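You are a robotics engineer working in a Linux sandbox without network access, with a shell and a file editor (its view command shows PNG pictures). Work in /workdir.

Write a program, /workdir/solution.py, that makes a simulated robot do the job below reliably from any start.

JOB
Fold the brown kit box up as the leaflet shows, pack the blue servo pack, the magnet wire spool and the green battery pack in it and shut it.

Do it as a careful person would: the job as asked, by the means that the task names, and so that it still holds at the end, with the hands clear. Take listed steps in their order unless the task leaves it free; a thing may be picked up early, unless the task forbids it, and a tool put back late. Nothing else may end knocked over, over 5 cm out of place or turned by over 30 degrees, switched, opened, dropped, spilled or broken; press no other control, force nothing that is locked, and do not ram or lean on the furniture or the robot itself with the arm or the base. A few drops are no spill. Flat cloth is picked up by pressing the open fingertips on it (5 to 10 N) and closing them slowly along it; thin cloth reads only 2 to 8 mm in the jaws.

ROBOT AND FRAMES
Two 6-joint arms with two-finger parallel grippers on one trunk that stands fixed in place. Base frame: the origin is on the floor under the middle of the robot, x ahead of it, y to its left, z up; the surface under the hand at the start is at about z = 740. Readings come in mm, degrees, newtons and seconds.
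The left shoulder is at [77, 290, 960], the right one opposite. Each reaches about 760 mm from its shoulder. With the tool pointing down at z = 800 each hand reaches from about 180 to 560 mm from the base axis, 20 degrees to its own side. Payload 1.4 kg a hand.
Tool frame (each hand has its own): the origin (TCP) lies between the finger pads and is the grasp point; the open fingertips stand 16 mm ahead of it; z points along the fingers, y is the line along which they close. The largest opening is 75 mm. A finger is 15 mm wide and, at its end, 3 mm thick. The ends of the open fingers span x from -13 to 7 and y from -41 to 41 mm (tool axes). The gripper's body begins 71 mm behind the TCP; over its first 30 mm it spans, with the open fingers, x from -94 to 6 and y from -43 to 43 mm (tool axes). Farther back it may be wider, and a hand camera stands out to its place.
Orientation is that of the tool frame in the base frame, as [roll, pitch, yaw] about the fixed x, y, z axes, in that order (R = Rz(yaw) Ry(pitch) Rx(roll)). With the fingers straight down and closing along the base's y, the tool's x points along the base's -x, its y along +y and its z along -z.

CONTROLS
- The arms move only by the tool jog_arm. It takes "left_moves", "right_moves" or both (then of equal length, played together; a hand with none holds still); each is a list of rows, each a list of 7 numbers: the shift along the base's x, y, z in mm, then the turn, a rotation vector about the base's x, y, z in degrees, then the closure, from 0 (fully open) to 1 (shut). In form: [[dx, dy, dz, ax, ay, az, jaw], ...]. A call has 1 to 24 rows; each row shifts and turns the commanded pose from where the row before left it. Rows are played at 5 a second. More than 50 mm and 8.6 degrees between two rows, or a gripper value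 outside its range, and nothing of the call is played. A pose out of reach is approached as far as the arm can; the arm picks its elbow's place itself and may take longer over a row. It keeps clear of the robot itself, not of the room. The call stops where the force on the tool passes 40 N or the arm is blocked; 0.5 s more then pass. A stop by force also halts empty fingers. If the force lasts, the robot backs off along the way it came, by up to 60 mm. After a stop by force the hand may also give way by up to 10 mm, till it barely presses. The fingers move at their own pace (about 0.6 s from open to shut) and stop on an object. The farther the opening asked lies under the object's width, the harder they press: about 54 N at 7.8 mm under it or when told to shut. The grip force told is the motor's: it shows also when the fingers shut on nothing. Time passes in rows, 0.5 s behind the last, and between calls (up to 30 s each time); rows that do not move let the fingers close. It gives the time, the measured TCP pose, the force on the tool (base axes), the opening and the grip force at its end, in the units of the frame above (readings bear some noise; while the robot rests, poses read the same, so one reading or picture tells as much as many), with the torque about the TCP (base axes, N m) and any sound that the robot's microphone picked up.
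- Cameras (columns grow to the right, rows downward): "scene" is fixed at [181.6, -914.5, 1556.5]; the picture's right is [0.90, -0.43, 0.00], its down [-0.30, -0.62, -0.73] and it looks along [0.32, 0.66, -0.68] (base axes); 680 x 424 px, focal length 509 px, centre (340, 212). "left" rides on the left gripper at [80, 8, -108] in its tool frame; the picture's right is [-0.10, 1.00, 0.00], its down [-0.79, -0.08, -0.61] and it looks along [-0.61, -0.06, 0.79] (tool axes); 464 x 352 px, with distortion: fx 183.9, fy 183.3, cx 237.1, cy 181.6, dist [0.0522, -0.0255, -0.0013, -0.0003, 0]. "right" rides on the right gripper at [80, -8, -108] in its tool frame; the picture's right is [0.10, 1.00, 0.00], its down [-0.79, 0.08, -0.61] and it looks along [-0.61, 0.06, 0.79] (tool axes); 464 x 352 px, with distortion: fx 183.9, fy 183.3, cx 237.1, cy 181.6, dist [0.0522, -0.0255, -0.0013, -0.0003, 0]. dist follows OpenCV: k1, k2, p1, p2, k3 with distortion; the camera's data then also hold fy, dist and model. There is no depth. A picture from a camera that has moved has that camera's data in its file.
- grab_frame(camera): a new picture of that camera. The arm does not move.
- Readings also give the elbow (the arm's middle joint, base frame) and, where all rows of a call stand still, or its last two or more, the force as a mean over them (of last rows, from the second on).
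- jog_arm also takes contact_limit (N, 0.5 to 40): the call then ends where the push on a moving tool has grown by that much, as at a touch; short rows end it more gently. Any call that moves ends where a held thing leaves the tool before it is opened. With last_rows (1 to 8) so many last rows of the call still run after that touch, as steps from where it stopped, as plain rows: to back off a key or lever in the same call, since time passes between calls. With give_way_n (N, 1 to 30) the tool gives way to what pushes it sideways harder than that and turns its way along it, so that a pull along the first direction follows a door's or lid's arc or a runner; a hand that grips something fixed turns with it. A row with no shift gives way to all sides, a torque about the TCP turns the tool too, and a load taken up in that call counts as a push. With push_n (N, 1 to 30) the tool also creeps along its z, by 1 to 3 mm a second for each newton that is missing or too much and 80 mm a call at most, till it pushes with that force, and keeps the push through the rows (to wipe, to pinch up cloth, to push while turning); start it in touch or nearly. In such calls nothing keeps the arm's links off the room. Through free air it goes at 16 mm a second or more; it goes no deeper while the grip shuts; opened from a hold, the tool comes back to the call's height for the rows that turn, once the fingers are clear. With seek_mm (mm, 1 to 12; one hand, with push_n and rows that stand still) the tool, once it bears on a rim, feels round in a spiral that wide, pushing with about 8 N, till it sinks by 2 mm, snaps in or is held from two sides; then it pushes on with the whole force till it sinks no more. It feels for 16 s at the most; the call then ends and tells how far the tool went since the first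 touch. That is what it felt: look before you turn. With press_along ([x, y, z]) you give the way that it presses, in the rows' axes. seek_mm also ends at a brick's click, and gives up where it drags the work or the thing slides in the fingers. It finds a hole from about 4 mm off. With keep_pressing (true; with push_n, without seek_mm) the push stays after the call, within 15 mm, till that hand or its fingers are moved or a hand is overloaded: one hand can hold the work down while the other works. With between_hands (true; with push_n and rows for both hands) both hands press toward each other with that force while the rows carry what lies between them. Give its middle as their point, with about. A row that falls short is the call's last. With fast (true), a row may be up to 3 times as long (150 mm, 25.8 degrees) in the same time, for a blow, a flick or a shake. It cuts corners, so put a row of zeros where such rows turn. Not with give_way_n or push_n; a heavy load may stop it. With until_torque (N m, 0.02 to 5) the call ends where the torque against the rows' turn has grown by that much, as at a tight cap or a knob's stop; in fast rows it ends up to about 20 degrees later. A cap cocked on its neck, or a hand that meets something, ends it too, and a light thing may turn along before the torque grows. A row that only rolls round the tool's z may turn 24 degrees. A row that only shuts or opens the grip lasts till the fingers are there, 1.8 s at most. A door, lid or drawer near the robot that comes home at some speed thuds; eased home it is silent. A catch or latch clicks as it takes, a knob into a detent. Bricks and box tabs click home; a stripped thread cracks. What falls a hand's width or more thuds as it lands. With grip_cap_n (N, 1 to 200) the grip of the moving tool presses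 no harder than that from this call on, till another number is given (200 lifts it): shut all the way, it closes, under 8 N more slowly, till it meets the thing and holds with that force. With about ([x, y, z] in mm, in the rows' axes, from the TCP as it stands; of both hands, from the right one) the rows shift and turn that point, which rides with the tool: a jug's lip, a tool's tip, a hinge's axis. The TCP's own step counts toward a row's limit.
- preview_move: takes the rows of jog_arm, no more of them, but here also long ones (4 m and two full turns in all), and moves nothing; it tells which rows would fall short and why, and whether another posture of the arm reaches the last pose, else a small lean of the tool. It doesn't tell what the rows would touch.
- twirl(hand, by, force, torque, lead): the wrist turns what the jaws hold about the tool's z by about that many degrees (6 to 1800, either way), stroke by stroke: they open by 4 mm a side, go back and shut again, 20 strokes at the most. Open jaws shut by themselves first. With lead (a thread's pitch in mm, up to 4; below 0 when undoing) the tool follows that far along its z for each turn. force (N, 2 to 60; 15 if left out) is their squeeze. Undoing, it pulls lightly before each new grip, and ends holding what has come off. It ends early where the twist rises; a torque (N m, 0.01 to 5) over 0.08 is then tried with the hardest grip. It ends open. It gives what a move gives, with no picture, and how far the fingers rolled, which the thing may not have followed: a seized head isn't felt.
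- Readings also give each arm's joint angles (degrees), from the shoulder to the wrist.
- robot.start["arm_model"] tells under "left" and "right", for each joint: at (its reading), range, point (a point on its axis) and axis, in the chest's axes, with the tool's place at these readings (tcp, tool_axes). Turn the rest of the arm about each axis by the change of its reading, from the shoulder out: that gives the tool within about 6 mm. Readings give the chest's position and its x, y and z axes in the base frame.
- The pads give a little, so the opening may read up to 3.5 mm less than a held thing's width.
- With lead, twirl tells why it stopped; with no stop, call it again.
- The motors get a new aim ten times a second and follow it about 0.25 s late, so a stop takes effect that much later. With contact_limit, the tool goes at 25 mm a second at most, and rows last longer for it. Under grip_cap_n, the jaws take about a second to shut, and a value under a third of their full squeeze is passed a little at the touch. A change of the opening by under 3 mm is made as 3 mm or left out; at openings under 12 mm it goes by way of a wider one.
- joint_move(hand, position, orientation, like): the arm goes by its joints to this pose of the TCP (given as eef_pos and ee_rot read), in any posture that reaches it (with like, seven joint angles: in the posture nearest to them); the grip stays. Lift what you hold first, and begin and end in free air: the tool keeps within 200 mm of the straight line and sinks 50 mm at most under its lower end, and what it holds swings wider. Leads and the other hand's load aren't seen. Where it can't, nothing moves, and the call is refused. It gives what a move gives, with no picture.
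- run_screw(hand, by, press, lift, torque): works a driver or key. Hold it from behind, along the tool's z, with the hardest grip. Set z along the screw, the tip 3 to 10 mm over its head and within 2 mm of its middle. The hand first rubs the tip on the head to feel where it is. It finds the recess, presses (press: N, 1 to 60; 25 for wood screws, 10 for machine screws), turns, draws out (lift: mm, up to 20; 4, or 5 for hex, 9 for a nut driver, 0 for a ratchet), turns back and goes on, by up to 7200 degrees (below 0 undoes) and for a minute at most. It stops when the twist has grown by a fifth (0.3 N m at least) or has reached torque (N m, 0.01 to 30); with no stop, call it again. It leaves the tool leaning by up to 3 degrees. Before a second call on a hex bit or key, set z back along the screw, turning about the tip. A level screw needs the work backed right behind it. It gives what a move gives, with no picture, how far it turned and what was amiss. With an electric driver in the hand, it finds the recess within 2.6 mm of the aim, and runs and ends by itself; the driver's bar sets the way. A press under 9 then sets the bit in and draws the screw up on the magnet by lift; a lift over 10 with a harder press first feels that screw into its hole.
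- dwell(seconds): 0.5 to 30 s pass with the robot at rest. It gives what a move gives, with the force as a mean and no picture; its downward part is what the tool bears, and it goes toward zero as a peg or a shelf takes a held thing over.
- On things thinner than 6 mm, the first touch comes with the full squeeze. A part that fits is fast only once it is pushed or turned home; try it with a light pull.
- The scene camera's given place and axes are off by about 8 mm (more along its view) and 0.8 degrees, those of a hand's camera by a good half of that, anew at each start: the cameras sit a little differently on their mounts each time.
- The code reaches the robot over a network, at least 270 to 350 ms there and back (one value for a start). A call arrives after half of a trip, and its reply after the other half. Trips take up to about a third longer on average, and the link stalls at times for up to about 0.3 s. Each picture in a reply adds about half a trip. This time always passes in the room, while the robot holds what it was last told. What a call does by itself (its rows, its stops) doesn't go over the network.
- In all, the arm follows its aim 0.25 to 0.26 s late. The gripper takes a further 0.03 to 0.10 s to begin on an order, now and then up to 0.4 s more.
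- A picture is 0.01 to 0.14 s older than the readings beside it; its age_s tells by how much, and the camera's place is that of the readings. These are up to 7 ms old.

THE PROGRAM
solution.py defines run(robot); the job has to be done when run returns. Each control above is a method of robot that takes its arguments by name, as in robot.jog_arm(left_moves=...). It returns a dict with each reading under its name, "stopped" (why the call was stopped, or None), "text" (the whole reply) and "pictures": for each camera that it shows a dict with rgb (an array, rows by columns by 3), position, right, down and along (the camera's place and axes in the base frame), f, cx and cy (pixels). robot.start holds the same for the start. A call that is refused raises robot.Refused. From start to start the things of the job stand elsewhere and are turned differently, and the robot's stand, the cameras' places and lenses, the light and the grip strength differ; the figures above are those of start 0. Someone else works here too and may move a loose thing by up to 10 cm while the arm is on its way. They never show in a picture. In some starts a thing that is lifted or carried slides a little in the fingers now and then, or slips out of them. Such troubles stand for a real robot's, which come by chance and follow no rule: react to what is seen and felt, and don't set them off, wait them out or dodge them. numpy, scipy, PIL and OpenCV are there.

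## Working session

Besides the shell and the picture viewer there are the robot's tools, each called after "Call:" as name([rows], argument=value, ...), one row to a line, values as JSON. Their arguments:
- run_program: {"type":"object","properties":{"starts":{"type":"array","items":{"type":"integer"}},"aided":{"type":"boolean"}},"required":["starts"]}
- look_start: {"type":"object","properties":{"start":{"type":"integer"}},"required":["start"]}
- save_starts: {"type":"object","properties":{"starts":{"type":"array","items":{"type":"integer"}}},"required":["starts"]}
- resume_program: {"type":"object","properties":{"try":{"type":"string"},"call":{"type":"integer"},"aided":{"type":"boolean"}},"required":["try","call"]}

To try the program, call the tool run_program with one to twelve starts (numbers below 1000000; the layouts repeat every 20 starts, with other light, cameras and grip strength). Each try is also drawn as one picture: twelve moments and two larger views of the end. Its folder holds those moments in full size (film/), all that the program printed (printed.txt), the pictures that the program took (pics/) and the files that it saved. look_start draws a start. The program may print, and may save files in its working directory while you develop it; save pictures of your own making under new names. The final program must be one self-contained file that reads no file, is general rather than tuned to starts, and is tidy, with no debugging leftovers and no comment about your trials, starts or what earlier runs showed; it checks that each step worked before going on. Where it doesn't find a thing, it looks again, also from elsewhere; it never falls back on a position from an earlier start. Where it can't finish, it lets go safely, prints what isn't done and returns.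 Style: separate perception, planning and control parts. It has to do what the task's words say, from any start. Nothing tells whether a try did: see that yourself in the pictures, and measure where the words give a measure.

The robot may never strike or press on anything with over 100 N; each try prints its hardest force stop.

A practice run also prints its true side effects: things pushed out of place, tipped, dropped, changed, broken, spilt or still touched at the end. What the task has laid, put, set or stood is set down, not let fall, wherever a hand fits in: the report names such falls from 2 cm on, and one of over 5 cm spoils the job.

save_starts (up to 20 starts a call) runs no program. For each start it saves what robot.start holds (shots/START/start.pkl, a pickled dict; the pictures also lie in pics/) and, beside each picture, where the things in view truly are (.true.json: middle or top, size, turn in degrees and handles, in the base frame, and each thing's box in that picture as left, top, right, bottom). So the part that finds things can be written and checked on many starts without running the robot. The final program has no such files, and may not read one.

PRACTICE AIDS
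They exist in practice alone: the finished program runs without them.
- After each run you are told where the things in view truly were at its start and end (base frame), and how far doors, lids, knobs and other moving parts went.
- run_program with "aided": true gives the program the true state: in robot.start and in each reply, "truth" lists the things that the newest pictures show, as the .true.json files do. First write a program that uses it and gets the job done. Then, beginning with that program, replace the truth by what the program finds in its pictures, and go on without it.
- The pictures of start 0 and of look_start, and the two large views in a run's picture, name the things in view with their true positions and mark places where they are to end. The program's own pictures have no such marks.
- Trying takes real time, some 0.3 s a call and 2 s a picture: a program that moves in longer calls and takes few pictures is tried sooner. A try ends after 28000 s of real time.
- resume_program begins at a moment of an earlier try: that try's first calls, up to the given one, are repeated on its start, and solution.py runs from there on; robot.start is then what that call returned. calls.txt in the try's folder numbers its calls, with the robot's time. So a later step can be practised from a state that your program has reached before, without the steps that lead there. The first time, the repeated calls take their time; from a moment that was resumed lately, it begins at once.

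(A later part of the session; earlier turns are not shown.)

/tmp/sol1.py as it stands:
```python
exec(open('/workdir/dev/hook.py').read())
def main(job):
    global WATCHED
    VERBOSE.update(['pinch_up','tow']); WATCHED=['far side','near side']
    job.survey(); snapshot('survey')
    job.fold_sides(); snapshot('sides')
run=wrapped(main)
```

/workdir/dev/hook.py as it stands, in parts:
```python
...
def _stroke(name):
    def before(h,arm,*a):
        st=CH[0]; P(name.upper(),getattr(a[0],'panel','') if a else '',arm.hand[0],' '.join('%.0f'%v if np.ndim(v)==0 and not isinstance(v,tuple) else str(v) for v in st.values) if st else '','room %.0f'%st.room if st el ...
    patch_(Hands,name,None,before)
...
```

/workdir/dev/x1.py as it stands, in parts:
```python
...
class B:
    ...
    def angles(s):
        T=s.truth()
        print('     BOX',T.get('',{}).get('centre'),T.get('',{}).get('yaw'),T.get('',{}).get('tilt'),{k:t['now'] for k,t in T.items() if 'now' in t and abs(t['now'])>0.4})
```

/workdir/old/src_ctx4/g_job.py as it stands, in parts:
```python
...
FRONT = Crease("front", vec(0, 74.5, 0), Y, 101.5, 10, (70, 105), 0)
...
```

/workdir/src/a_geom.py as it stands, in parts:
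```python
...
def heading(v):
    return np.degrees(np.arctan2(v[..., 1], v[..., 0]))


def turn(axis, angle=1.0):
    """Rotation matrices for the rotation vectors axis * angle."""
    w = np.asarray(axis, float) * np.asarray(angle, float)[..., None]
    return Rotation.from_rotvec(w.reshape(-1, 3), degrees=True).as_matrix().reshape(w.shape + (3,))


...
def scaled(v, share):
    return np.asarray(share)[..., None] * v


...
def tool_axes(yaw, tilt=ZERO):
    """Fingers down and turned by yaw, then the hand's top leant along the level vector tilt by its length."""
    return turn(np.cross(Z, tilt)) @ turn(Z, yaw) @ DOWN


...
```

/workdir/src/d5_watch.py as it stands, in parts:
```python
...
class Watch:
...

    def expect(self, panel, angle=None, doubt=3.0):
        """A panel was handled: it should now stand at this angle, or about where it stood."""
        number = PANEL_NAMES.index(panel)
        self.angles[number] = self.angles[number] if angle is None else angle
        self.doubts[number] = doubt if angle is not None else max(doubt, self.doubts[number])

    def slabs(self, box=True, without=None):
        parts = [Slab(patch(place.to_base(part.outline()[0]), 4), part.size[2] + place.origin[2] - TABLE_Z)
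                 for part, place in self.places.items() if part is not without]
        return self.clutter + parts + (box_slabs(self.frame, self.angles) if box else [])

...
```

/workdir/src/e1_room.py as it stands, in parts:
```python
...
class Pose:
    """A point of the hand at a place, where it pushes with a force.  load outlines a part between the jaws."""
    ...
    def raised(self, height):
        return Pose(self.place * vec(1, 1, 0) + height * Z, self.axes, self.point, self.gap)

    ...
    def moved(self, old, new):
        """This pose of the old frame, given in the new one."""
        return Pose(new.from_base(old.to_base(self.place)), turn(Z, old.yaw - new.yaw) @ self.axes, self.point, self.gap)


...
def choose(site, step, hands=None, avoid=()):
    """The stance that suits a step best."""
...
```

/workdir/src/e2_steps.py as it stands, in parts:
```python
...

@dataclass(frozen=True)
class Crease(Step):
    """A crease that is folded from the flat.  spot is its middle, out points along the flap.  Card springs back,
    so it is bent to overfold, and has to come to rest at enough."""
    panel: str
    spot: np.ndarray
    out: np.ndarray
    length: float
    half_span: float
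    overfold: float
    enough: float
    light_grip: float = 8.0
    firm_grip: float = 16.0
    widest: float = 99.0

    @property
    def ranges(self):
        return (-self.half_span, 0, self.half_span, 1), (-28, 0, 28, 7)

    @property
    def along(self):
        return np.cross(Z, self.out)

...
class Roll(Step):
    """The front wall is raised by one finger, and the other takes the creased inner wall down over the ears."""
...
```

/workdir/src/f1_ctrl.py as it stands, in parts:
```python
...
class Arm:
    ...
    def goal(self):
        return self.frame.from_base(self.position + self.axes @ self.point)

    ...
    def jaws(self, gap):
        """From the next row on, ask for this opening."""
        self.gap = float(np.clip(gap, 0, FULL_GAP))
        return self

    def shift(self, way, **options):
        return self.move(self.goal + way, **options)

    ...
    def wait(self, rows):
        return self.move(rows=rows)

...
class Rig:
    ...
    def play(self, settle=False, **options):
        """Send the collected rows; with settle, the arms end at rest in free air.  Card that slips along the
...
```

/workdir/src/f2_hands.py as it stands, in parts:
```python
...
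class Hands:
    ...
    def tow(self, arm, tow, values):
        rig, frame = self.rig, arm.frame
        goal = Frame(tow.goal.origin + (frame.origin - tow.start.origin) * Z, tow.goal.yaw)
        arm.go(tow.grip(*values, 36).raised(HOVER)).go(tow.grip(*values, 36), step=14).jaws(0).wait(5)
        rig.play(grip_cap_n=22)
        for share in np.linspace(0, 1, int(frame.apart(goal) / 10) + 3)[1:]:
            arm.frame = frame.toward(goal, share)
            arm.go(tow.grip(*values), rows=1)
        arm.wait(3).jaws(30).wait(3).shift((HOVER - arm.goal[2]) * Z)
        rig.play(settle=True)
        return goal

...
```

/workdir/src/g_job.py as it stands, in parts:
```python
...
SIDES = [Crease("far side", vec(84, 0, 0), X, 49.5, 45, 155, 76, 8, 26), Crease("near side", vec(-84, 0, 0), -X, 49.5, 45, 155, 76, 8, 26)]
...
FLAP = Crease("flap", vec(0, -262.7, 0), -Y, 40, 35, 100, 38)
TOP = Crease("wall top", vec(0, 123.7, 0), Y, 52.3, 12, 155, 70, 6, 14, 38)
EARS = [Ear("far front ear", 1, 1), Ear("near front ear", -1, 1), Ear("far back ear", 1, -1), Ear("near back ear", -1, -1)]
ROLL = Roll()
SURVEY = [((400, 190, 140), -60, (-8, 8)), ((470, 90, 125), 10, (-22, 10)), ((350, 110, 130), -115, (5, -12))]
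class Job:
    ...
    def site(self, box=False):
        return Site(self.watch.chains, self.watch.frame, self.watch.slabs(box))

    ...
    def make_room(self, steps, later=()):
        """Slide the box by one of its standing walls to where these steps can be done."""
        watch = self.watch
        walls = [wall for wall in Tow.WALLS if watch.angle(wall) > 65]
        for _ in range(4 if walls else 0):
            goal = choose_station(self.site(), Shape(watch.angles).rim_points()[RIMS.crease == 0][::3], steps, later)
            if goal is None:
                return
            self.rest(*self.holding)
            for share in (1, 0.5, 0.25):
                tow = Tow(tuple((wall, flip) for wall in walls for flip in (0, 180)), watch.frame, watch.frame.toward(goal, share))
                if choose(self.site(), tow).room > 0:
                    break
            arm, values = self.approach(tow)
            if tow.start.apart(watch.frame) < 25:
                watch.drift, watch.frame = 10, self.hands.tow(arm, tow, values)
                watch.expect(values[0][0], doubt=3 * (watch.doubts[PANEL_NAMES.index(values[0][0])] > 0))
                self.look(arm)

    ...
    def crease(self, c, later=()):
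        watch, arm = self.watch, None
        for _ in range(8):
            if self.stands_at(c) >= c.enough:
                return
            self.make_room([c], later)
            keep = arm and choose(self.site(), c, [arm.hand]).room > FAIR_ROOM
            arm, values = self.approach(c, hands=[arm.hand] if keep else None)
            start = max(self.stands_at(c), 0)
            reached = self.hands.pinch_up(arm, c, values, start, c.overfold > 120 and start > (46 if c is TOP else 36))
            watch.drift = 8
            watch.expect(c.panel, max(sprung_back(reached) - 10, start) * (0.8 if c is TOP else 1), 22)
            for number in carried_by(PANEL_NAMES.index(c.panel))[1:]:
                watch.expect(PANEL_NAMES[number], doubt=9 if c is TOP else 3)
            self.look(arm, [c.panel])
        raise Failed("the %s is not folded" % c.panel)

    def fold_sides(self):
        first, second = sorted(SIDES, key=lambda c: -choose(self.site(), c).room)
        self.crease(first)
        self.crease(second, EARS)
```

```bash
cd /workdir; cp /tmp/sol1.py solution.py; python - <<'E'
s=open('src/e2_steps.py').read()
a=s.index('@dataclass(frozen=True)\nclass Tow'); b=s.index('@dataclass(frozen=True)\nclass Carry')
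s=s[:a]+'''@dataclass(frozen=True)
class Tow(Step):
    """A standing flap is pinched, and the box slid from one frame to another.  The kind tells the flap's crease,
    its angle, and which way the hand faces."""
    kinds: tuple = field()
    start: Frame
    goal: Frame
    ranges = (-25, 0, 25, 3), (-25, 0, 25, 5)

    def grip(self, kind, slide, lean, shut=True):
        c, angle, facing = kind
        overhang = 0 if shut else c.length * cos(angle)
        place = c.spot + overhang / 2 * c.out + scaled(c.along, slide) + max(c.length * sin(angle) - 18, 12) * Z
        return Pose(place, tool_axes(heading(c.along) + facing) @ turn(Y, lean), FINGERTIP, 0 if shut else abs(overhang) + 28)

    def poses(self, *values):
        astride = self.grip(*values, False)
        arrived = astride.moved(self.goal, self.start)
        return [astride.raised(HOVER), astride, arrived, arrived.raised(HOVER)]


'''+s[b:]
open('src/e2_steps.py','w').write(s)
s=open('src/f2_hands.py').read()
s=s.replace('''        arm.go(tow.grip(*values, 36).raised(HOVER)).go(tow.grip(*values, 36), step=14).jaws(0).wait(5)
''','''        astride = tow.grip(*values, False)
        arm.go(astride.raised(HOVER)).go(astride, step=14).go(tow.grip(*values), rows=3).wait(3)
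''').replace('''        arm.wait(3).jaws(30).wait(3).shift((HOVER - arm.goal[2]) * Z)
''','''        arm.wait(3).go(astride, rows=3).wait(1).go(astride.raised(HOVER))
''').replace('''        rig.play(settle=True)
        return goal''','''        rig.play(settle=True, grip_cap_n=22)
        return goal''')
open('src/f2_hands.py','w').write(s)
s=open('src/g_job.py').read()
s=s.replace('''        walls = [wall for wall in Tow.WALLS if watch.angle(wall) > 65]
''','''        walls = [c for c in (*SIDES, FRONT) if watch.angle(c.panel) > 30] or [FLAP] * int(watch.angle(FLAP.panel) > 30)
''').replace('''            for share in (1, 0.5, 0.25):
                tow = Tow(tuple((wall, flip) for wall in walls for flip in (0, 180)), watch''','''            kinds = tuple((c, watch.angle(c.panel), facing) for c in walls for facing in (0, 180))
            for share in (1, 0.5, 0.25):
                tow = Tow(kinds, watch''').replace('''                watch.expect(values[0][0], doubt=3 * (watch.doubts[PANEL_NAMES.index(values[0][0])] > 0))
''','''                watch.disturb(values[0][0].panel, 6)
''').replace('''                watch.expect(PANEL_NAMES[number], doubt=9 if c is TOP else 3)''','''                watch.disturb(PANEL_NAMES[number], 9 if c is TOP else 3)''')
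s=s.replace('ROLL = Roll()','FRONT = Crease("front wall", vec(0, 71.2, 0), Y, 50, 25, 90, 85)\nROLL = Roll()')
s=s.replace('''        first, second = sorted(SIDES, key=lambda c: -choose(self.site(), c).room)
        self.crease(first)
''','''        """The handier side comes first, as the blank can then be slid by it.  If both are out of reach, the
        lid's flap is raised to serve for that."""
        rooms = {c.panel: choose(self.site(), c).room for c in (*SIDES, FLAP)}
        first, second = sorted(SIDES, key=lambda c: -rooms[c.panel])
        if rooms[first.panel] < min(rooms[FLAP.panel], 6):
            self.crease(FLAP)
        self.crease(first, [second])
''')
open('src/g_job.py','w').write(s)
s=open('src/d5_watch.py').read()
a=s.index('    def expect('); b=s.index('    def slabs(')
s=s[:a]+'''    def expect(self, panel, angle, doubt):
        """A panel was handled, and should now stand at this angle; with no doubt, it is locked there."""
        number = PANEL_NAMES.index(panel)
        self.angles[number], self.doubts[number] = angle, doubt

    def disturb(self, panel, doubt):
        number = PANEL_NAMES.index(panel)
        if self.doubts[number] or not self.angles[number]:
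            self.doubts[number] = max(doubt, self.doubts[number])

'''+s[b:]
open('src/d5_watch.py','w').write(s)
s=open('dev/hook.py').read()
s=s.replace("else str(v) for v in st.values)","else str([getattr(u,'panel',np.round(u) if isinstance(u,float) else u) for u in v]).replace('np.float64','') for v in st.values)")
open('dev/hook.py','w').write(s)
E
time python dev/dry.py "range(20)" | cut -c1-250
```

```text
0 station (306,16,-14) -> (364,5,-12) -11>22 5s | end  cpu 9  t=59/163
1 station (305,-3,-23) -> (373,1,-11) 1>22 5s | end  cpu 17  t=59/164
2 end  cpu 20  t=57/159
3 end  cpu 23  t=56/154
4 station (281,-13,3) -> (366,-34,-7) -25>21 5s | end  cpu 31  t=61/177
5 station (342,29,-8) -> (374,3,-12) -4>22 5s | end  cpu 39  t=59/163
6 station (327,-20,3) -> (366,7,11) -29>22 5s | end  cpu 47  t=60/169
7 station (335,-9,5) -> (366,-34,-7) 2>21 5s | end  cpu 55  t=61/176
8 end  cpu 58  t=57/160
9 station (501,121,-14) -> (404,86,18) -37>16 2s | end  cpu 63  t=70/202
10 station (447,5,-6) -> (430,-18,-15) -16>16 2s | station (430,-18,-15) -> (367,5,13) 8>17 5s | end  cpu 73  t=72/212
11 station (336,100,2) -> (373,122,7) -14>22 5s | end  cpu 81  t=60/170
12 station (298,78,35) -> (365,127,8) 9>23 5s | end  cpu 89  t=61/171
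13 station (409,86,-2) -> (413,80,28) 5>23 2s | end  cpu 94  t=61/179
14 station (295,120,27) -> (365,173,2) -2>23 5s | end  cpu 101  t=61/171
15 end  cpu 104  t=57/162
16 station (397,133,1) -> (368,129,17) 9>18 5s | end  cpu 111  t=61/178
17 station (336,55,4) -> (365,108,12) -12>23 5s | end  cpu 119  t=60/169
18 station (295,-95,19) -> (366,-34,-7) -15>21 5s | end  cpu 127  t=62/180
19 end  cpu 129  t=57/159
real	2m9.158s
user	2m6.493s
sys	0m2.556s
```

Call:
run_program(starts=[1,3,6,9,10,12,17,18], aided=true)

```text
start 1: the program ran to its end; ended at 249 s after 103 calls; force stops 0; side effects: none; picture: runs/060_start1/film.png
truly, at the start (base frame, mm): brown kit box middle [305.0, -3.0, 741.0], turned 157.0 degrees; blue servo pack middle [550.0, 15.0, 752.0], turned 24.0 degrees; brown kit box inside top [305.0, -5.0, 743.0], turned 157.0 degrees; magnet wire spool middle [555.0, -72.0, 751.0], turned -3.0 degrees; green battery pack middle [516.0, -204.0, 751.0], turned -10.0 degrees; brown kit box front wall middle [344.0, 88.0, 741.0], turned to -0.0 degrees (shut 90.0, open 0.0); brown kit box wall top middle [355.0, 114.0, 741.0], turned to -0.0 degrees (shut 90.0, open 0.0); brown kit box inner wall middle [366.0, 139.0, 741.0], turned to -0.0 degrees (shut 90.0, open 0.0); brown kit box right front ear middle [245.0, 131.0, 741.0], turned to -0.0 degrees (shut 90.0, open 0.0); brown kit box right side middle [205.0, 39.0, 741.0], turned to 0.0 degrees (shut 90.0, open 0.0); brown kit box left front ear middle [445.0, 47.0, 741.0], turned to -0.0 degrees (shut 90.0, open 0.0); brown kit box lid middle [230.0, -181.0, 741.0], turned to -0.0 degrees (shut 90.0, open 0.0); brown kit box left lid wing middle [319.0, -223.0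, 741.0], turned to 0.0 degrees (shut 90.0, open 0.0); red t-shirt middle [295.0, 301.0, 775.0], its own corners (two of the hem, then the upper outer ends) [[250.0, 296.0, 743.0], [290.0, 289.0, 741.0], [341.0, 229.0, 741.0], [275.0, 403.0, 741.0]], the middle of its top edge [349.0, 316.0, 747.0], 20% lying open; brown kit box back wall middle [267.0, -95.0, 741.0], turned to -0.0 degrees (shut 90.0, open 0.0); brown kit box left back ear middle [367.0, -137.0, 741.0], turned to 0.0 degrees (shut 90.0, open 0.0)
truly, at the end (base frame, mm): brown kit box middle [373.0, 2.0, 741.0], turned 168.0 degrees; blue servo pack middle [550.0, 15.0, 752.0], turned 24.0 degrees; brown kit box inside top [372.0, 0.0, 743.0], turned 168.0 degrees; magnet wire spool middle [555.0, -72.0, 751.0], turned -3.0 degrees; green battery pack middle [516.0, -204.0, 751.0], turned -10.0 degrees; brown kit box right side middle [286.0, 20.0, 766.0], turned to 80.9 degrees (shut 90.0, open 0.0); brown kit box right back ear middle [266.0, -77.0, 766.0], turned to 0.2 degrees (shut 90.0, open 0.0); brown kit box right front ear middle [307.0, 118.0, 766.0], turned to 0.2 degrees (shut 90.0, open 0.0); brown kit box back wall middle [352.0, -96.0, 741.0], turned to 0.0 degrees (shut 90.0, open 0.0); red t-shirt middle [295.0, 301.0, 775.0], its own corners (two of the hem, then the upper outer ends) [[250.0, 296.0, 743.0], [290.0, 289.0, 741.0], [341.0, 229.0, 741.0], [275.0, 403.0, 741.0]], the middle of its top edge [349.0, 316.0, 747.0], 20% lying open; brown kit box front wall middle [393.0, 99.0, 742.0], turned to 0.1 degrees (shut 90.0, open 0.0); brown kit box left side middle [460.0, -17.0, 766.0], turned to 76.9 degrees (shut 90.0, open 0.0); brown kit box wall top middle [399.0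, 126.0, 742.0], turned to -0.1 degrees (shut 90.0, open 0.0); brown kit box left back ear middle [440.0, -114.0, 765.0], turned to -0.4 degrees (shut 90.0, open 0.0); brown kit box inner wall middle [404.0, 153.0, 742.0], turned to -0.1 degrees (shut 90.0, open 0.0); brown kit box right lid wing middle [236.0, -171.0, 742.0], turned to 0.1 degrees (shut 90.0, open 0.0)
truly, parts that move: brown kit box front wall turns from 90 (shut) to 0 (open) degrees: -0 at the start, -0 to 0.6 on the way, 0.1 at the end; brown kit box wall top turns from 90 (shut) to 0 (open) degrees: -0 at the start, -0.1 to -0 on the way, -0.1 at the end; brown kit box inner wall turns from 90 (shut) to 0 (open) degrees: -0 at the start, -0.1 to -0 on the way, -0.1 at the end; brown kit box right front ear turns from 90 (shut) to 0 (open) degrees: -0 at the start, -11.7 to 0.3 on the way, 0.2 at the end; brown kit box right side turns from 90 (shut) to 0 (open) degrees: 0 at the start, 0 to 140.2 on the way, 80.9 at the end; brown kit box left front ear turns from 90 (shut) to 0 (open) degrees: -0 at the start, -5.3 to -0 on the way, -0.4 at the end; brown kit box lid turns from 90 (shut) to 0 (open) degrees: -0 at the start, -0.2 to 0.1 on the way, -0 at the end; brown kit box left lid wing turns from 90 (shut) to 0 (open) degrees: 0 at the start, 0 to 0.1 on the way, 0.1 at the end

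start 3: the program ran to its end; ended at 190 s after 80 calls; force stops 0; side effects: none; picture: runs/060_start3/film.png
truly, at the start (base frame, mm): brown kit box middle [342.0, 32.0, 741.0], turned 155.0 degrees; blue servo pack middle [526.0, 123.0, 752.0], turned 157.0 degrees; brown kit box inside top [341.0, 31.0, 743.0], turned 155.0 degrees; magnet wire spool middle [520.0, -8.0, 751.0], turned -102.0 degrees; green battery pack middle [545.0, -137.0, 751.0], turned -77.0 degrees; brown kit box back wall middle [300.0, -58.0, 741.0], turned to -0.0 degrees (shut 90.0, open 0.0); brown kit box lid middle [261.0, -143.0, 741.0], turned to 0.0 degrees (shut 90.0, open 0.0); brown kit box left back ear middle [399.0, -103.0, 741.0], turned to 0.0 degrees (shut 90.0, open 0.0); brown kit box left lid wing middle [349.0, -187.0, 741.0], turned to 0.0 degrees (shut 90.0, open 0.0); brown kit box right back ear middle [202.0, -12.0, 741.0], turned to 0.0 degrees (shut 90.0, open 0.0); brown kit box right lid wing middle [171.0, -105.0, 741.0], turned to 0.0 degrees (shut 90.0, open 0.0); brown kit box left side middle [441.0, -13.0, 741.0], turned to -0.0 degrees (shut 90.0, open 0.0); brown kit box lid flap middle [224.0, -224.0, 741.0], turned to 0.0 degrees (shut 90.0, open 0.0); brown kit box right front ear middle [286.0, 169.0, 741.0], turned to -0.0 degrees (shut 90.0, open 0.0); brown kit box right side middle [243.0, 78.0, 741.0], turned to -0.0 degrees (shut 90.0, open 0.0); brown kit box front wall middle [384.0, 123.0, 741.0], turned to -0.0 degrees (shut 90.0, open 0.0)
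truly, at the end (base frame, mm): brown kit box middle [332.0, 36.0, 742.0], turned 155.0 degrees; blue servo pack middle [526.0, 123.0, 752.0], turned 157.0 degrees; brown kit box inside top [331.0, 35.0, 743.0], turned 155.0 degrees; magnet wire spool middle [520.0, -8.0, 751.0], turned -102.0 degrees; green battery pack middle [545.0, -137.0, 751.0], turned -77.0 degrees; brown kit box left side middle [411.0, -1.0, 766.0], turned to 81.5 degrees (shut 90.0, open 0.0); brown kit box left back ear middle [371.0, -91.0, 765.0], turned to -2.9 degrees (shut 90.0, open 0.0); brown kit box back wall middle [290.0, -54.0, 742.0], turned to -0.0 degrees (shut 90.0, open 0.0); red t-shirt middle [295.0, 352.0, 775.0], its own corners (two of the hem, then the upper outer ends) [[249.0, 346.0, 743.0], [290.0, 339.0, 741.0], [341.0, 279.0, 741.0], [275.0, 453.0, 741.0]], the middle of its top edge [349.0, 366.0, 747.0], 21% lying open; brown kit box left front ear middle [455.0, 90.0, 766.0], turned to -3.0 degrees (shut 90.0, open 0.0); brown kit box right side middle [252.0, 73.0, 766.0], turned to 80.6 degrees (shut 90.0, open 0.0); brown kit box front wall middle [373.0, 126.0, 742.0], turned to 0.3 degrees (shut 90.0, open 0.0); brown kit box right back ear middle [210.0, -16.0, 766.0], turned to -1.4 degrees (shut 90.0, open 0.0); brown kit box left lid wing middle [338.0, -183.0, 742.0], turned to 0.0 degrees (shut 90.0, open 0.0); brown kit box lid middle [250.0, -139.0, 742.0], turned to -0.0 degrees (shut 90.0, open 0.0); brown kit box wall top middle [385.0, 152.0, 742.0], turned to -0.0 degrees (shut 90.0, open 0.0)
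truly, parts that move: brown kit box back wall turns from 90 (shut) to 0 (open) degrees: -0 at the start, -0 to 0.3 on the way, -0 at the end; brown kit box lid turns from 90 (shut) to 0 (open) degrees: 0 at the start, -0.3 to 0 on the way, -0 at the end; brown kit box left back ear turns from 90 (shut) to 0 (open) degrees: 0 at the start, -18.5 to 0.4 on the way, -2.9 at the end; brown kit box left lid wing turns from 90 (shut) to 0 (open) degrees: 0 at the start, 0 to 0 on the way, 0 at the end; brown kit box right back ear turns from 90 (shut) to 0 (open) degrees: 0 at the start, -13.1 to 0 on the way, -1.4 at the end; brown kit box right lid wing turns from 90 (shut) to 0 (open) degrees: 0 at the start, 0 to 0 on the way, 0 at the end; brown kit box left side turns from 90 (shut) to 0 (open) degrees: -0 at the start, -0 to 143 on the way, 81.5 at the end; brown kit box lid flap turns from 90 (shut) to 0 (open) degrees: 0 at the start, 0 to 0 on the way, 0 at the end

start 6: the program ran to its end; ended at 213 s after 85 calls; force stops 0; side effects: none; picture: runs/060_start6/film.png
truly, at the start (base frame, mm): brown kit box middle [327.0, -20.0, 741.0], turned -177.0 degrees; blue servo pack middle [599.0, 72.0, 752.0], turned -62.0 degrees; brown kit box inside top [327.0, -22.0, 743.0], turned -177.0 degrees; magnet wire spool middle [586.0, -22.0, 751.0], turned 109.0 degrees; green battery pack middle [574.0, -161.0, 751.0], turned 86.0 degrees; brown kit box lid middle [338.0, -213.0, 741.0], turned to 0.0 degrees (shut 90.0, open 0.0); brown kit box back wall middle [332.0, -119.0, 741.0], turned to -0.0 degrees (shut 90.0, open 0.0); brown kit box left lid wing middle [436.0, -211.0, 741.0], turned to 0.0 degrees (shut 90.0, open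 0.0); brown kit box right lid wing middle [240.0, -221.0, 741.0], turned to 0.0 degrees (shut 90.0, open 0.0); brown kit box left back ear middle [441.0, -113.0, 741.0], turned to 0.0 degrees (shut 90.0, open 0.0); brown kit box inner wall middle [318.0, 134.0, 741.0], turned to 0.0 degrees (shut 90.0, open 0.0); brown kit box lid flap middle [342.0, -302.0, 741.0], turned to 0.0 degrees (shut 90.0, open 0.0); brown kit box wall top middle [320.0, 107.0, 741.0], turned to -0.0 degrees (shut 90.0, open 0.0); brown kit box right back ear middle [224.0, -125.0, 741.0], turned to 0.0 degrees (shut 90.0, open 0.0); brown kit box front wall middle [321.0, 79.0, 741.0], turned to -0.0 degrees (shut 90.0, open 0.0); red t-shirt middle [345.0, 301.0, 775.0], its own corners (two of the hem, then the upper outer ends) [[300.0, 296.0, 743.0], [340.0, 289.0, 741.0], [391.0, 229.0, 741.0], [325.0, 403.0, 741.0]], the middle of its top edge [399.0, 316.0, 747.0], 20% lying open
truly, at the end (base frame, mm): brown kit box middle [376.0, 13.0, 741.0], turned -171.0 degrees; blue servo pack middle [599.0, 72.0, 752.0], turned -62.0 degrees; brown kit box inside top [376.0, 12.0, 743.0], turned -171.0 degrees; magnet wire spool middle [586.0, -22.0, 751.0], turned 109.0 degrees; green battery pack middle [574.0, -161.0, 751.0], turned 86.0 degrees; brown kit box right side middle [289.0, -1.0, 766.0], turned to 80.3 degrees (shut 90.0, open 0.0); brown kit box right front ear middle [273.0, 98.0, 766.0], turned to 0.3 degrees (shut 90.0, open 0.0); brown kit box front wall middle [360.0, 111.0, 742.0], turned to 0.1 degrees (shut 90.0, open 0.0); brown kit box right back ear middle [305.0, -98.0, 766.0], turned to 0.4 degrees (shut 90.0, open 0.0); brown kit box wall top middle [355.0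, 139.0, 742.0], turned to -0.0 degrees (shut 90.0, open 0.0); brown kit box back wall middle [392.0, -85.0, 741.0], turned to 0.0 degrees (shut 90.0, open 0.0); brown kit box left side middle [464.0, 28.0, 766.0], turned to 76.7 degrees (shut 90.0, open 0.0); brown kit box inner wall middle [351.0, 166.0, 742.0], turned to -0.0 degrees (shut 90.0, open 0.0); brown kit box left front ear middle [448.0, 127.0, 765.0], turned to -0.8 degrees (shut 90.0, open 0.0); brown kit box left back ear middle [481.0, -70.0, 765.0], turned to -0.8 degrees (shut 90.0, open 0.0); folded blue t-shirt middle [396.0, -450.0, 771.0], turned -89.0 degrees
truly, parts that move: brown kit box lid turns from 90 (shut) to 0 (open) degrees: 0 at the start, -0.1 to 0 on the way, 0 at the end; brown kit box back wall turns from 90 (shut) to 0 (open) degrees: -0 at the start, -0 to 0.1 on the way, 0 at the end; brown kit box left lid wing turns from 90 (shut) to 0 (open) degrees: 0 at the start, 0 to 0.1 on the way, 0.1 at the end; brown kit box right lid wing turns from 90 (shut) to 0 (open) degrees: 0 at the start, 0 to 0 on the way, 0 at the end; brown kit box left back ear turns from 90 (shut) to 0 (open) degrees: 0 at the start, -4.2 to 0 on the way, -0.8 at the end; brown kit box inner wall turns from 90 (shut) to 0 (open) degrees: 0 at the start, 0 to 0 on the way, -0 at the end; brown kit box lid flap turns from 90 (shut) to 0 (open) degrees: 0 at the start, 0 to 0 on the way, 0 at the end; brown kit box wall top turns from 90 (shut) to 0 (open) degrees: -0 at the start, -0 to -0 on the way, -0 at the end

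start 9: the program ran to its end; ended at 311 s after 124 calls; force stops 0; side effects: none; picture: runs/060_start9/film.png
truly, at the start (base frame, mm): brown kit box middle [501.0, 121.0, 741.0], turned 166.0 degrees; blue servo pack middle [664.0, 133.0, 752.0], turned 77.0 degrees; brown kit box inside top [501.0, 119.0, 743.0], turned 166.0 degrees; magnet wire spool middle [665.0, 46.0, 751.0], turned 168.0 degrees; green battery pack middle [646.0, -105.0, 751.0], turned 130.0 degrees; brown kit box right side middle [396.0, 147.0, 741.0], turned to -0.0 degrees (shut 90.0, open 0.0); brown kit box right front ear middle [420.0, 244.0, 741.0], turned to -0.0 degrees (shut 90.0, open 0.0); brown kit box right lid wing middle [359.0, -46.0, 741.0], turned to 0.0 degrees (shut 90.0, open 0.0); brown kit box lid flap middle [434.0, -154.0, 741.0], turned to 0.0 degrees (shut 90.0, open 0.0); brown kit box right back ear middle [372.0, 51.0, 741.0], turned to 0.0 degrees (shut 90.0, open 0.0); brown kit box lid middle [455.0, -67.0, 741.0], turned to 0.0 degrees (shut 90.0, open 0.0); brown kit box front wall middle [525.0, 217.0, 741.0], turned to -0.0 degrees (shut 90.0, open 0.0); red t-shirt middle [395.0, 401.0, 775.0], its own corners (two of the hem, then the upper outer ends) [[350.0, 396.0, 743.0], [390.0, 389.0, 741.0], [441.0, 329.0, 741.0], [375.0, 503.0, 741.0]], the middle of its top edge [449.0, 416.0, 747.0], 20% lying open; brown kit box wall top middle [532.0, 244.0, 741.0], turned to -0.0 degrees (shut 90.0, open 0.0); brown kit box inner wall middle [538.0, 271.0, 741.0], turned to 0.0 degrees (shut 90.0, open 0.0); brown kit box back wall middle [478.0, 24.0, 741.0], turned to -0.0 degrees (shut 90.0, open 0.0)
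truly, at the end (base frame, mm): brown kit box middle [417.0, 92.0, 742.0], turned -163.0 degrees; blue servo pack middle [664.0, 133.0, 752.0], turned 77.0 degrees; brown kit box inside top [417.0, 90.0, 743.0], turned -163.0 degrees; magnet wire spool middle [665.0, 46.0, 751.0], turned 168.0 degrees; green battery pack middle [646.0, -105.0, 751.0], turned 130.0 degrees; brown kit box right side middle [333.0, 65.0, 766.0], turned to 81.4 degrees (shut 90.0, open 0.0); brown kit box right back ear middle [363.0, -29.0, 766.0], turned to 0.2 degrees (shut 90.0, open 0.0); brown kit box right front ear middle [303.0, 161.0, 766.0], turned to 0.1 degrees (shut 90.0, open 0.0); brown kit box back wall middle [447.0, -3.0, 741.0], turned to -0.0 degrees (shut 90.0, open 0.0); brown kit box front wall middle [387.0, 186.0, 742.0], turned to 0.1 degrees (shut 90.0, open 0.0); brown kit box left side middle [502.0, 118.0, 766.0], turned to 79.0 degrees (shut 90.0, open 0.0); brown kit box wall top middle [379.0, 213.0, 742.0], turned to -0.1 degrees (shut 90.0, open 0.0); brown kit box inner wall middle [371.0, 239.0, 742.0], turned to -0.0 degrees (shut 90.0, open 0.0); brown kit box left back ear middle [531.0, 24.0, 765.0], turned to -0.4 degrees (shut 90.0, open 0.0); brown kit box left front ear middle [472.0, 214.0, 766.0], turned to -0.4 degrees (shut 90.0, open 0.0); folded blue t-shirt middle [446.0, -350.0, 771.0], turned -89.0 degrees
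truly, parts that move: brown kit box right side turns from 90 (shut) to 0 (open) degrees: -0 at the start, -0 to 140.6 on the way, 81.4 at the end; brown kit box right front ear turns from 90 (shut) to 0 (open) degrees: -0 at the start, -12.5 to 0.3 on the way, 0.1 at the end; brown kit box right lid wing turns from 90 (shut) to 0 (open) degrees: 0 at the start, 0 to 0.6 on the way, 0.5 at the end; brown kit box lid flap turns from 90 (shut) to 0 (open) degrees: 0 at the start, 0 to 112.7 on the way, 56.4 at the end; brown kit box right back ear turns from 90 (shut) to 0 (open) degrees: 0 at the start, -12.5 to 0.2 on the way, 0.2 at the end; brown kit box lid turns from 90 (shut) to 0 (open) degrees: 0 at the start, -0.2 to 0 on the way, -0.1 at the end; brown kit box front wall turns from 90 (shut) to 0 (open) degrees: -0 at the start, -0 to 0.4 on the way, 0.1 at the end; brown kit box wall top turns from 90 (shut) to 0 (open) degrees: -0 at the start, -0.1 to -0 on the way, -0.1 at the end

start 10: the program ran to its end; ended at 290 s after 113 calls; force stops 0; side effects: none; picture: runs/060_start10/film.png
truly, at the start (base frame, mm): brown kit box middle [447.0, 5.0, 741.0], turned 174.0 degrees; blue servo pack middle [627.0, 33.0, 752.0], turned -22.0 degrees; brown kit box inside top [447.0, 3.0, 743.0], turned 174.0 degrees; magnet wire spool middle [649.0, -117.0, 751.0], turned -42.0 degrees; green battery pack middle [626.0, -201.0, 751.0], turned 110.0 degrees; brown kit box right lid wing middle [328.0, -180.0, 741.0], turned to 0.0 degrees (shut 90.0, open 0.0); brown kit box right front ear middle [350.0, 116.0, 741.0], turned to -0.0 degrees (shut 90.0, open 0.0); brown kit box right back ear middle [328.0, -82.0, 741.0],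 turned to 0.0 degrees (shut 90.0, open 0.0); brown kit box right side middle [339.0, 16.0, 741.0], turned to -0.0 degrees (shut 90.0, open 0.0); brown kit box lid middle [426.0, -188.0, 741.0], turned to 0.0 degrees (shut 90.0, open 0.0); brown kit box back wall middle [436.0, -94.0, 741.0], turned to -0.0 degrees (shut 90.0, open 0.0); brown kit box lid flap middle [417.0, -276.0, 741.0], turned to 0.0 degrees (shut 90.0, open 0.0); brown kit box front wall middle [457.0, 103.0, 741.0], turned to -0.0 degrees (shut 90.0, open 0.0); brown kit box wall top middle [460.0, 131.0, 741.0], turned to -0.0 degrees (shut 90.0, open 0.0); brown kit box inner wall middle [463.0, 158.0, 741.0], turned to 0.0 degrees (shut 90.0, open 0.0); red t-shirt middle [395.0, 302.0, 775.0], its own corners (two of the hem, then the upper outer ends) [[350.0, 296.0, 743.0], [390.0, 289.0, 741.0], [441.0, 229.0, 741.0], [375.0, 403.0, 741.0]], the middle of its top edge [449.0, 316.0, 747.0], 20% lying open
truly, at the end (base frame, mm): brown kit box middle [389.0, 10.0, 742.0], turned -172.0 degrees; blue servo pack middle [646.0, 35.0, 752.0], turned -12.0 degrees; brown kit box inside top [389.0, 8.0, 743.0], turned -172.0 degrees; magnet wire spool middle [649.0, -117.0, 751.0], turned -42.0 degrees; green battery pack middle [646.0, -197.0, 751.0], turned 88.0 degrees; brown kit box left side middle [477.0, 23.0, 766.0], turned to 79.6 degrees (shut 90.0, open 0.0); brown kit box left front ear middle [462.0, 122.0, 766.0], turned to -0.2 degrees (shut 90.0, open 0.0); brown kit box front wall middle [375.0, 108.0, 742.0], turned to 0.2 degrees (shut 90.0, open 0.0); brown kit box wall top middle [371.0, 136.0, 742.0], turned to -0.0 degrees (shut 90.0, open 0.0); brown kit box left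 back ear middle [491.0, -75.0, 766.0], turned to -0.2 degrees (shut 90.0, open 0.0); brown kit box inner wall middle [367.0, 163.0, 742.0], turned to -0.0 degrees (shut 90.0, open 0.0); brown kit box right side middle [302.0, -3.0, 766.0], turned to 80.0 degrees (shut 90.0, open 0.0); brown kit box back wall middle [404.0, -88.0, 741.0], turned to -0.0 degrees (shut 90.0, open 0.0); brown kit box right front ear middle [287.0, 96.0, 766.0], turned to 0.0 degrees (shut 90.0, open 0.0); brown kit box right back ear middle [316.0, -101.0, 766.0], turned to 0.1 degrees (shut 90.0, open 0.0); folded blue t-shirt middle [446.0, -450.0, 771.0], turned -89.0 degrees
truly, parts that move: brown kit box right lid wing turns from 90 (shut) to 0 (open) degrees: 0 at the start, 0 to 0.2 on the way, 0.1 at the end; brown kit box right front ear turns from 90 (shut) to 0 (open) degrees: -0 at the start, -8.9 to -0 on the way, 0 at the end; brown kit box right back ear turns from 90 (shut) to 0 (open) degrees: 0 at the start, -8.8 to 0.1 on the way, 0.1 at the end; brown kit box right side turns from 90 (shut) to 0 (open) degrees: -0 at the start, -0 to 138.9 on the way, 80 at the end; brown kit box lid turns from 90 (shut) to 0 (open) degrees: 0 at the start, -0.2 to 0 on the way, -0 at the end; brown kit box back wall turns from 90 (shut) to 0 (open) degrees: -0 at the start, -0 to 0.4 on the way, -0 at the end; brown kit box lid flap turns from 90 (shut) to 0 (open) degrees: 0 at the start, 0 to 0 on the way, 0 at the end; brown kit box front wall turns from 90 (shut) to 0 (open) degrees: -0 at the start, -0 to 0.5 on the way, 0.2 at the end

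start 12: the program ran to its end; ended at 119 s after 50 calls; force stops 1, the hardest at 40 N; side effects: kit box left side is still touched; picture: runs/060_start12/film.png
truly, at the start (base frame, mm): brown kit box middle [298.0, 78.0, 741.0], turned -145.0 degrees; blue servo pack middle [551.0, 172.0, 752.0], turned 88.0 degrees; brown kit box inside top [299.0, 77.0, 743.0], turned -145.0 degrees; magnet wire spool middle [535.0, 24.0, 751.0], turned -67.0 degrees; green battery pack middle [553.0, -116.0, 751.0], turned 123.0 degrees; brown kit box right back ear middle [266.0, -65.0, 741.0], turned to 0.0 degrees (shut 90.0, open 0.0); brown kit box right lid wing middle [330.0, -139.0, 741.0], turned to 0.0 degrees (shut 90.0, open 0.0); brown kit box right side middle [209.0, 16.0, 741.0], turned to -0.0 degrees (shut 90.0, open 0.0); brown kit box back wall middle [355.0, -3.0, 741.0], turned to -0.0 degrees (shut 90.0, open 0.0); brown kit box lid middle [409.0, -80.0, 741.0], turned to 0.0 degrees (shut 90.0, open 0.0); brown kit box front wall middle [241.0, 160.0, 741.0], turned to -0.0 degrees (shut 90.0, open 0.0); brown kit box wall top middle [225.0, 183.0, 741.0], turned to -0.0 degrees (shut 90.0, open 0.0); brown kit box left front ear middle [329.0, 223.0, 741.0], turned to -0.0 degrees (shut 90.0, open 0.0); brown kit box inner wall middle [209.0, 205.0, 741.0], turned to 0.0 degrees (shut 90.0, open 0.0); brown kit box left side middle [387.0, 140.0, 741.0], turned to -0.0 degrees (shut 90.0, open 0.0); brown kit box right front ear middle [151.0, 99.0, 741.0], turned to -0.0 degrees (shut 90.0, open 0.0)
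truly, at the end (base frame, mm): brown kit box middle [292.0, 72.0, 741.0], turned -145.0 degrees; blue servo pack middle [551.0, 172.0, 752.0], turned 88.0 degrees; brown kit box inside top [293.0, 71.0, 743.0], turned -145.0 degrees; magnet wire spool middle [535.0, 24.0, 751.0], turned -67.0 degrees; green battery pack middle [553.0, -116.0, 751.0], turned 123.0 degrees; brown kit box left side middle [349.0, 112.0, 761.0], turned to 126.4 degrees (shut 90.0, open 0.0); brown kit box left back ear middle [407.0, 32.0, 762.0], turned to -1.2 degrees (shut 90.0, open 0.0); brown kit box back wall middle [350.0, -9.0, 742.0], turned to 0.1 degrees (shut 90.0, open 0.0); brown kit box left front ear middle [291.0, 195.0, 762.0], turned to -1.1 degrees (shut 90.0, open 0.0); brown kit box front wall middle [235.0, 153.0, 742.0], turned to 0.2 degrees (shut 90.0, open 0.0); brown kit box wall top middle [219.0, 176.0, 742.0], turned to -0.1 degrees (shut 90.0, open 0.0); folded blue t-shirt middle [346.0, -350.0, 771.0], turned -89.0 degrees; brown kit box right side middle [204.0, 9.0, 742.0], turned to 0.1 degrees (shut 90.0, open 0.0); brown kit box inner wall middle [203.0, 198.0, 742.0], turned to -0.1 degrees (shut 90.0, open 0.0); folded blue t-shirt middle [349.0, -346.0, 750.0], turned -91.0 degrees; brown kit box right back ear middle [261.0, -71.0, 742.0], turned to 0.6 degrees (shut 90.0, open 0.0)
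truly, parts that move: brown kit box right back ear turns from 90 (shut) to 0 (open) degrees: 0 at the start, 0 to 0.6 on the way, 0.6 at the end; brown kit box right lid wing turns from 90 (shut) to 0 (open) degrees: 0 at the start, 0 to 0 on the way, 0 at the end; brown kit box right side turns from 90 (shut) to 0 (open) degrees: -0 at the start, -0 to 0.1 on the way, 0.1 at the end; brown kit box back wall turns from 90 (shut) to 0 (open) degrees: -0 at the start, -0 to 0.1 on the way, 0.1 at the end; brown kit box lid turns from 90 (shut) to 0 (open) degrees: 0 at the start, 0 to 0 on the way, 0 at the end; brown kit box front wall turns from 90 (shut) to 0 (open) degrees: -0 at the start, -0 to 0.3 on the way, 0.2 at the end; brown kit box wall top turns from 90 (shut) to 0 (open) degrees: -0 at the start, -0.1 to -0 on the way, -0.1 at the end; brown kit box left front ear turns from 90 (shut) to 0 (open) degrees: -0 at the start, -1.1 to -0 on the way, -1.1 at the end

start 17: the program ran to its end; ended at 149 s after 64 calls; force stops 1, the hardest at 40 N; side effects: kit box is still touched; kit box left side is still touched; picture: runs/060_start17/film.png
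truly, at the start (base frame, mm): brown kit box middle [336.0, 55.0, 741.0], turned -176.0 degrees; blue servo pack middle [580.0, 123.0, 752.0], turned 176.0 degrees; brown kit box inside top [336.0, 53.0, 743.0], turned -176.0 degrees; magnet wire spool middle [584.0, 33.0, 751.0], turned 9.0 degrees; green battery pack middle [589.0, -62.0, 751.0], turned -92.0 degrees; blue tray middle [329.0, -570.0, 757.0], turned -90.0 degrees; folded blue t-shirt middle [396.0, -350.0, 771.0], turned -89.0 degrees; folded blue t-shirt middle [399.0, -346.0, 750.0], turned -91.0 degrees; brown kit box inner wall middle [326.0, 209.0, 741.0], turned to 0.0 degrees (shut 90.0, open 0.0); brown kit box wall top middle [328.0, 182.0, 741.0], turned to -0.0 degrees (shut 90.0, open 0.0); brown kit box front wall middle [329.0, 154.0, 741.0], turned to -0.0 degrees (shut 90.0, open 0.0); brown kit box left front ear middle [438.0, 162.0, 741.0], turned to -0.0 degrees (shut 90.0, open 0.0); red t-shirt middle [345.0, 402.0, 775.0], its own corners (two of the hem, then the upper outer ends) [[300.0, 396.0, 743.0], [340.0, 389.0, 741.0], [391.0, 329.0, 741.0], [325.0, 503.0, 741.0]], the middle of its top edge [399.0, 416.0, 747.0], 20% lying open; yellow tray middle [532.0, -570.0, 755.0], turned -90.0 degrees; brown kit box right front ear middle [221.0, 148.0, 741.0], turned to -0.0 degrees (shut 90.0, open 0.0); brown kit box left side middle [444.0, 62.0, 741.0], turned to -0.0 degrees (shut 90.0, open 0.0)
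truly, at the end (base frame, mm): brown kit box middle [315.0, 45.0, 742.0], turned -175.0 degrees; blue servo pack middle [580.0, 123.0, 752.0], turned 176.0 degrees; brown kit box inside top [315.0, 43.0, 743.0], turned -175.0 degrees; magnet wire spool middle [584.0, 33.0, 751.0], turned 9.0 degrees; green battery pack middle [589.0, -62.0, 751.0], turned -92.0 degrees; brown kit box left side middle [401.0, 53.0, 766.0], turned to 85.9 degrees (shut 90.0, open 0.0); brown kit box left front ear middle [392.0, 153.0, 766.0], turned to -1.3 degrees (shut 90.0, open 0.0); brown kit box front wall middle [306.0, 144.0, 742.0], turned to 0.1 degrees (shut 90.0, open 0.0); brown kit box left back ear middle [410.0, -46.0, 766.0], turned to -1.3 degrees (shut 90.0, open 0.0); brown kit box wall top middle [304.0, 171.0, 742.0], turned to -0.1 degrees (shut 90.0, open 0.0); brown kit box back wall middle [324.0, -54.0, 741.0], turned to 0.0 degrees (shut 90.0, open 0.0); brown kit box inner wall middle [301.0, 199.0, 742.0], turned to -0.0 degrees (shut 90.0, open 0.0); brown kit box right side middle [207.0, 35.0, 742.0], turned to 0.1 degrees (shut 90.0, open 0.0); folded blue t-shirt middle [395.0, -350.0, 771.0], turned -87.0 degrees; brown kit box right front ear middle [198.0, 135.0, 742.0], turned to 0.2 degrees (shut 90.0, open 0.0); folded blue t-shirt middle [399.0, -346.0, 750.0], turned -90.0 degrees
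truly, parts that move: brown kit box inner wall turns from 90 (shut) to 0 (open) degrees: 0 at the start, 0 to 0 on the way, -0 at the end; brown kit box wall top turns from 90 (shut) to 0 (open) degrees: -0 at the start, -0.1 to -0 on the way, -0.1 at the end; brown kit box front wall turns from 90 (shut) to 0 (open) degrees: -0 at the start, -0 to 0.3 on the way, 0.1 at the end; brown kit box left front ear turns from 90 (shut) to 0 (open) degrees: -0 at the start, -1.3 to -0 on the way, -1.3 at the end; brown kit box right front ear turns from 90 (shut) to 0 (open) degrees: -0 at the start, -0 to 0.2 on the way, 0.2 at the end; brown kit box left side turns from 90 (shut) to 0 (open) degrees: -0 at the start, -0 to 132.9 on the way, 85.9 at the end; brown kit box lid flap turns from 90 (shut) to 0 (open) degrees: 0 at the start, 0 to 0 on the way, -0 at the end; brown kit box right lid wing turns from 90 (shut) to 0 (open) degrees: 0 at the start, 0 to 0 on the way, 0 at the end

start 18: the program ran to its end; ended at 140 s after 57 calls; force stops 1, the hardest at 40 N; side effects: kit box is still touched; kit box left side is still touched; picture: runs/060_start18/film.png
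truly, at the start (base frame, mm): brown kit box middle [295.0, -95.0, 741.0], turned -161.0 degrees; blue servo pack middle [525.0, -1.0, 752.0], turned -90.0 degrees; brown kit box inside top [296.0, -97.0, 743.0], turned -161.0 degrees; magnet wire spool middle [513.0, -101.0, 751.0], turned 90.0 degrees; green battery pack middle [550.0, -216.0, 751.0], turned 132.0 degrees; brown kit box back wall middle [328.0, -189.0, 741.0], turned to -0.0 degrees (shut 90.0, open 0.0); brown kit box lid middle [358.0, -278.0, 741.0], turned to 0.0 degrees (shut 90.0, open 0.0); brown kit box wall top middle [254.0, 25.0, 741.0], turned to -0.0 degrees (shut 90.0, open 0.0); brown kit box inner wall middle [245.0, 51.0, 741.0], turned to 0.0 degrees (shut 90.0, open 0.0); brown kit box front wall middle [263.0, -2.0, 741.0], turned to -0.0 degrees (shut 90.0, open 0.0); brown kit box right back ear middle [225.0, -224.0, 741.0], turned to 0.0 degrees (shut 90.0, open 0.0); brown kit box right lid wing middle [267.0, -313.0, 741.0], turned to 0.0 degrees (shut 90.0, open 0.0); brown kit box left front ear middle [365.0, 35.0, 741.0], turned to -0.0 degrees (shut 90.0, open 0.0); brown kit box left lid wing middle [452.0, -249.0, 741.0], turned to 0.0 degrees (shut 90.0, open 0.0); brown kit box left back ear middle [430.0, -153.0, 741.0], turned to 0.0 degrees (shut 90.0, open 0.0); brown kit box lid flap middle [388.0, -363.0, 741.0], turned to 0.0 degrees (shut 90.0, open 0.0)
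truly, at the end (base frame, mm): brown kit box middle [315.0, -86.0, 741.0], turned 165.0 degrees; blue servo pack middle [525.0, -1.0, 752.0], turned -90.0 degrees; brown kit box inside top [315.0, -88.0, 743.0], turned 165.0 degrees; magnet wire spool middle [513.0, -101.0, 751.0], turned 90.0 degrees; green battery pack middle [550.0, -216.0, 751.0], turned 132.0 degrees; brown kit box left side middle [392.0, -107.0, 766.0], turned to 101.9 degrees (shut 90.0, open 0.0); brown kit box left back ear middle [366.0, -202.0, 766.0], turned to -1.2 degrees (shut 90.0, open 0.0); brown kit box left front ear middle [419.0, -10.0, 766.0], turned to -1.2 degrees (shut 90.0, open 0.0); brown kit box back wall middle [289.0, -182.0, 741.0], turned to 0.0 degrees (shut 90.0, open 0.0); brown kit box front wall middle [342.0, 10.0, 742.0], turned to 0.0 degrees (shut 90.0, open 0.0); brown kit box wall top middle [349.0, 37.0, 742.0], turned to -0.0 degrees (shut 90.0, open 0.0); brown kit box inner wall middle [356.0, 63.0, 742.0], turned to -0.0 degrees (shut 90.0, open 0.0); brown kit box right side middle [211.0, -57.0, 742.0], turned to 0.1 degrees (shut 90.0, open 0.0); red t-shirt middle [295.0, 251.0, 775.0], its own corners (two of the hem, then the upper outer ends) [[250.0, 246.0, 743.0], [290.0, 239.0, 741.0], [341.0, 179.0, 741.0], [275.0, 353.0, 741.0]], the middle of its top edge [349.0, 266.0, 747.0], 20% lying open; brown kit box right back ear middle [185.0, -153.0, 742.0], turned to 0.4 degrees (shut 90.0, open 0.0); brown kit box left lid wing middle [358.0, -301.0, 742.0], turned to 0.2 degrees (shut 90.0, open 0.0)
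truly, parts that move: brown kit box back wall turns from 90 (shut) to 0 (open) degrees: -0 at the start, -0 to 0.1 on the way, 0 at the end; brown kit box lid turns from 90 (shut) to 0 (open) degrees: 0 at the start, -0.1 to 0 on the way, 0 at the end; brown kit box wall top turns from 90 (shut) to 0 (open) degrees: -0 at the start, -0 to -0 on the way, -0 at the end; brown kit box inner wall turns from 90 (shut) to 0 (open) degrees: 0 at the start, 0 to 0 on the way, -0 at the end; brown kit box front wall turns from 90 (shut) to 0 (open) degrees: -0 at the start, -0 to 0.3 on the way, 0 at the end; brown kit box right back ear turns from 90 (shut) to 0 (open) degrees: 0 at the start, 0 to 0.4 on the way, 0.4 at the end; brown kit box right lid wing turns from 90 (shut) to 0 (open) degrees: 0 at the start, 0 to 0 on the way, 0 at the end; brown kit box left front ear turns from 90 (shut) to 0 (open) degrees: -0 at the start, -1.9 to -0 on the way, -1.2 at the end
```

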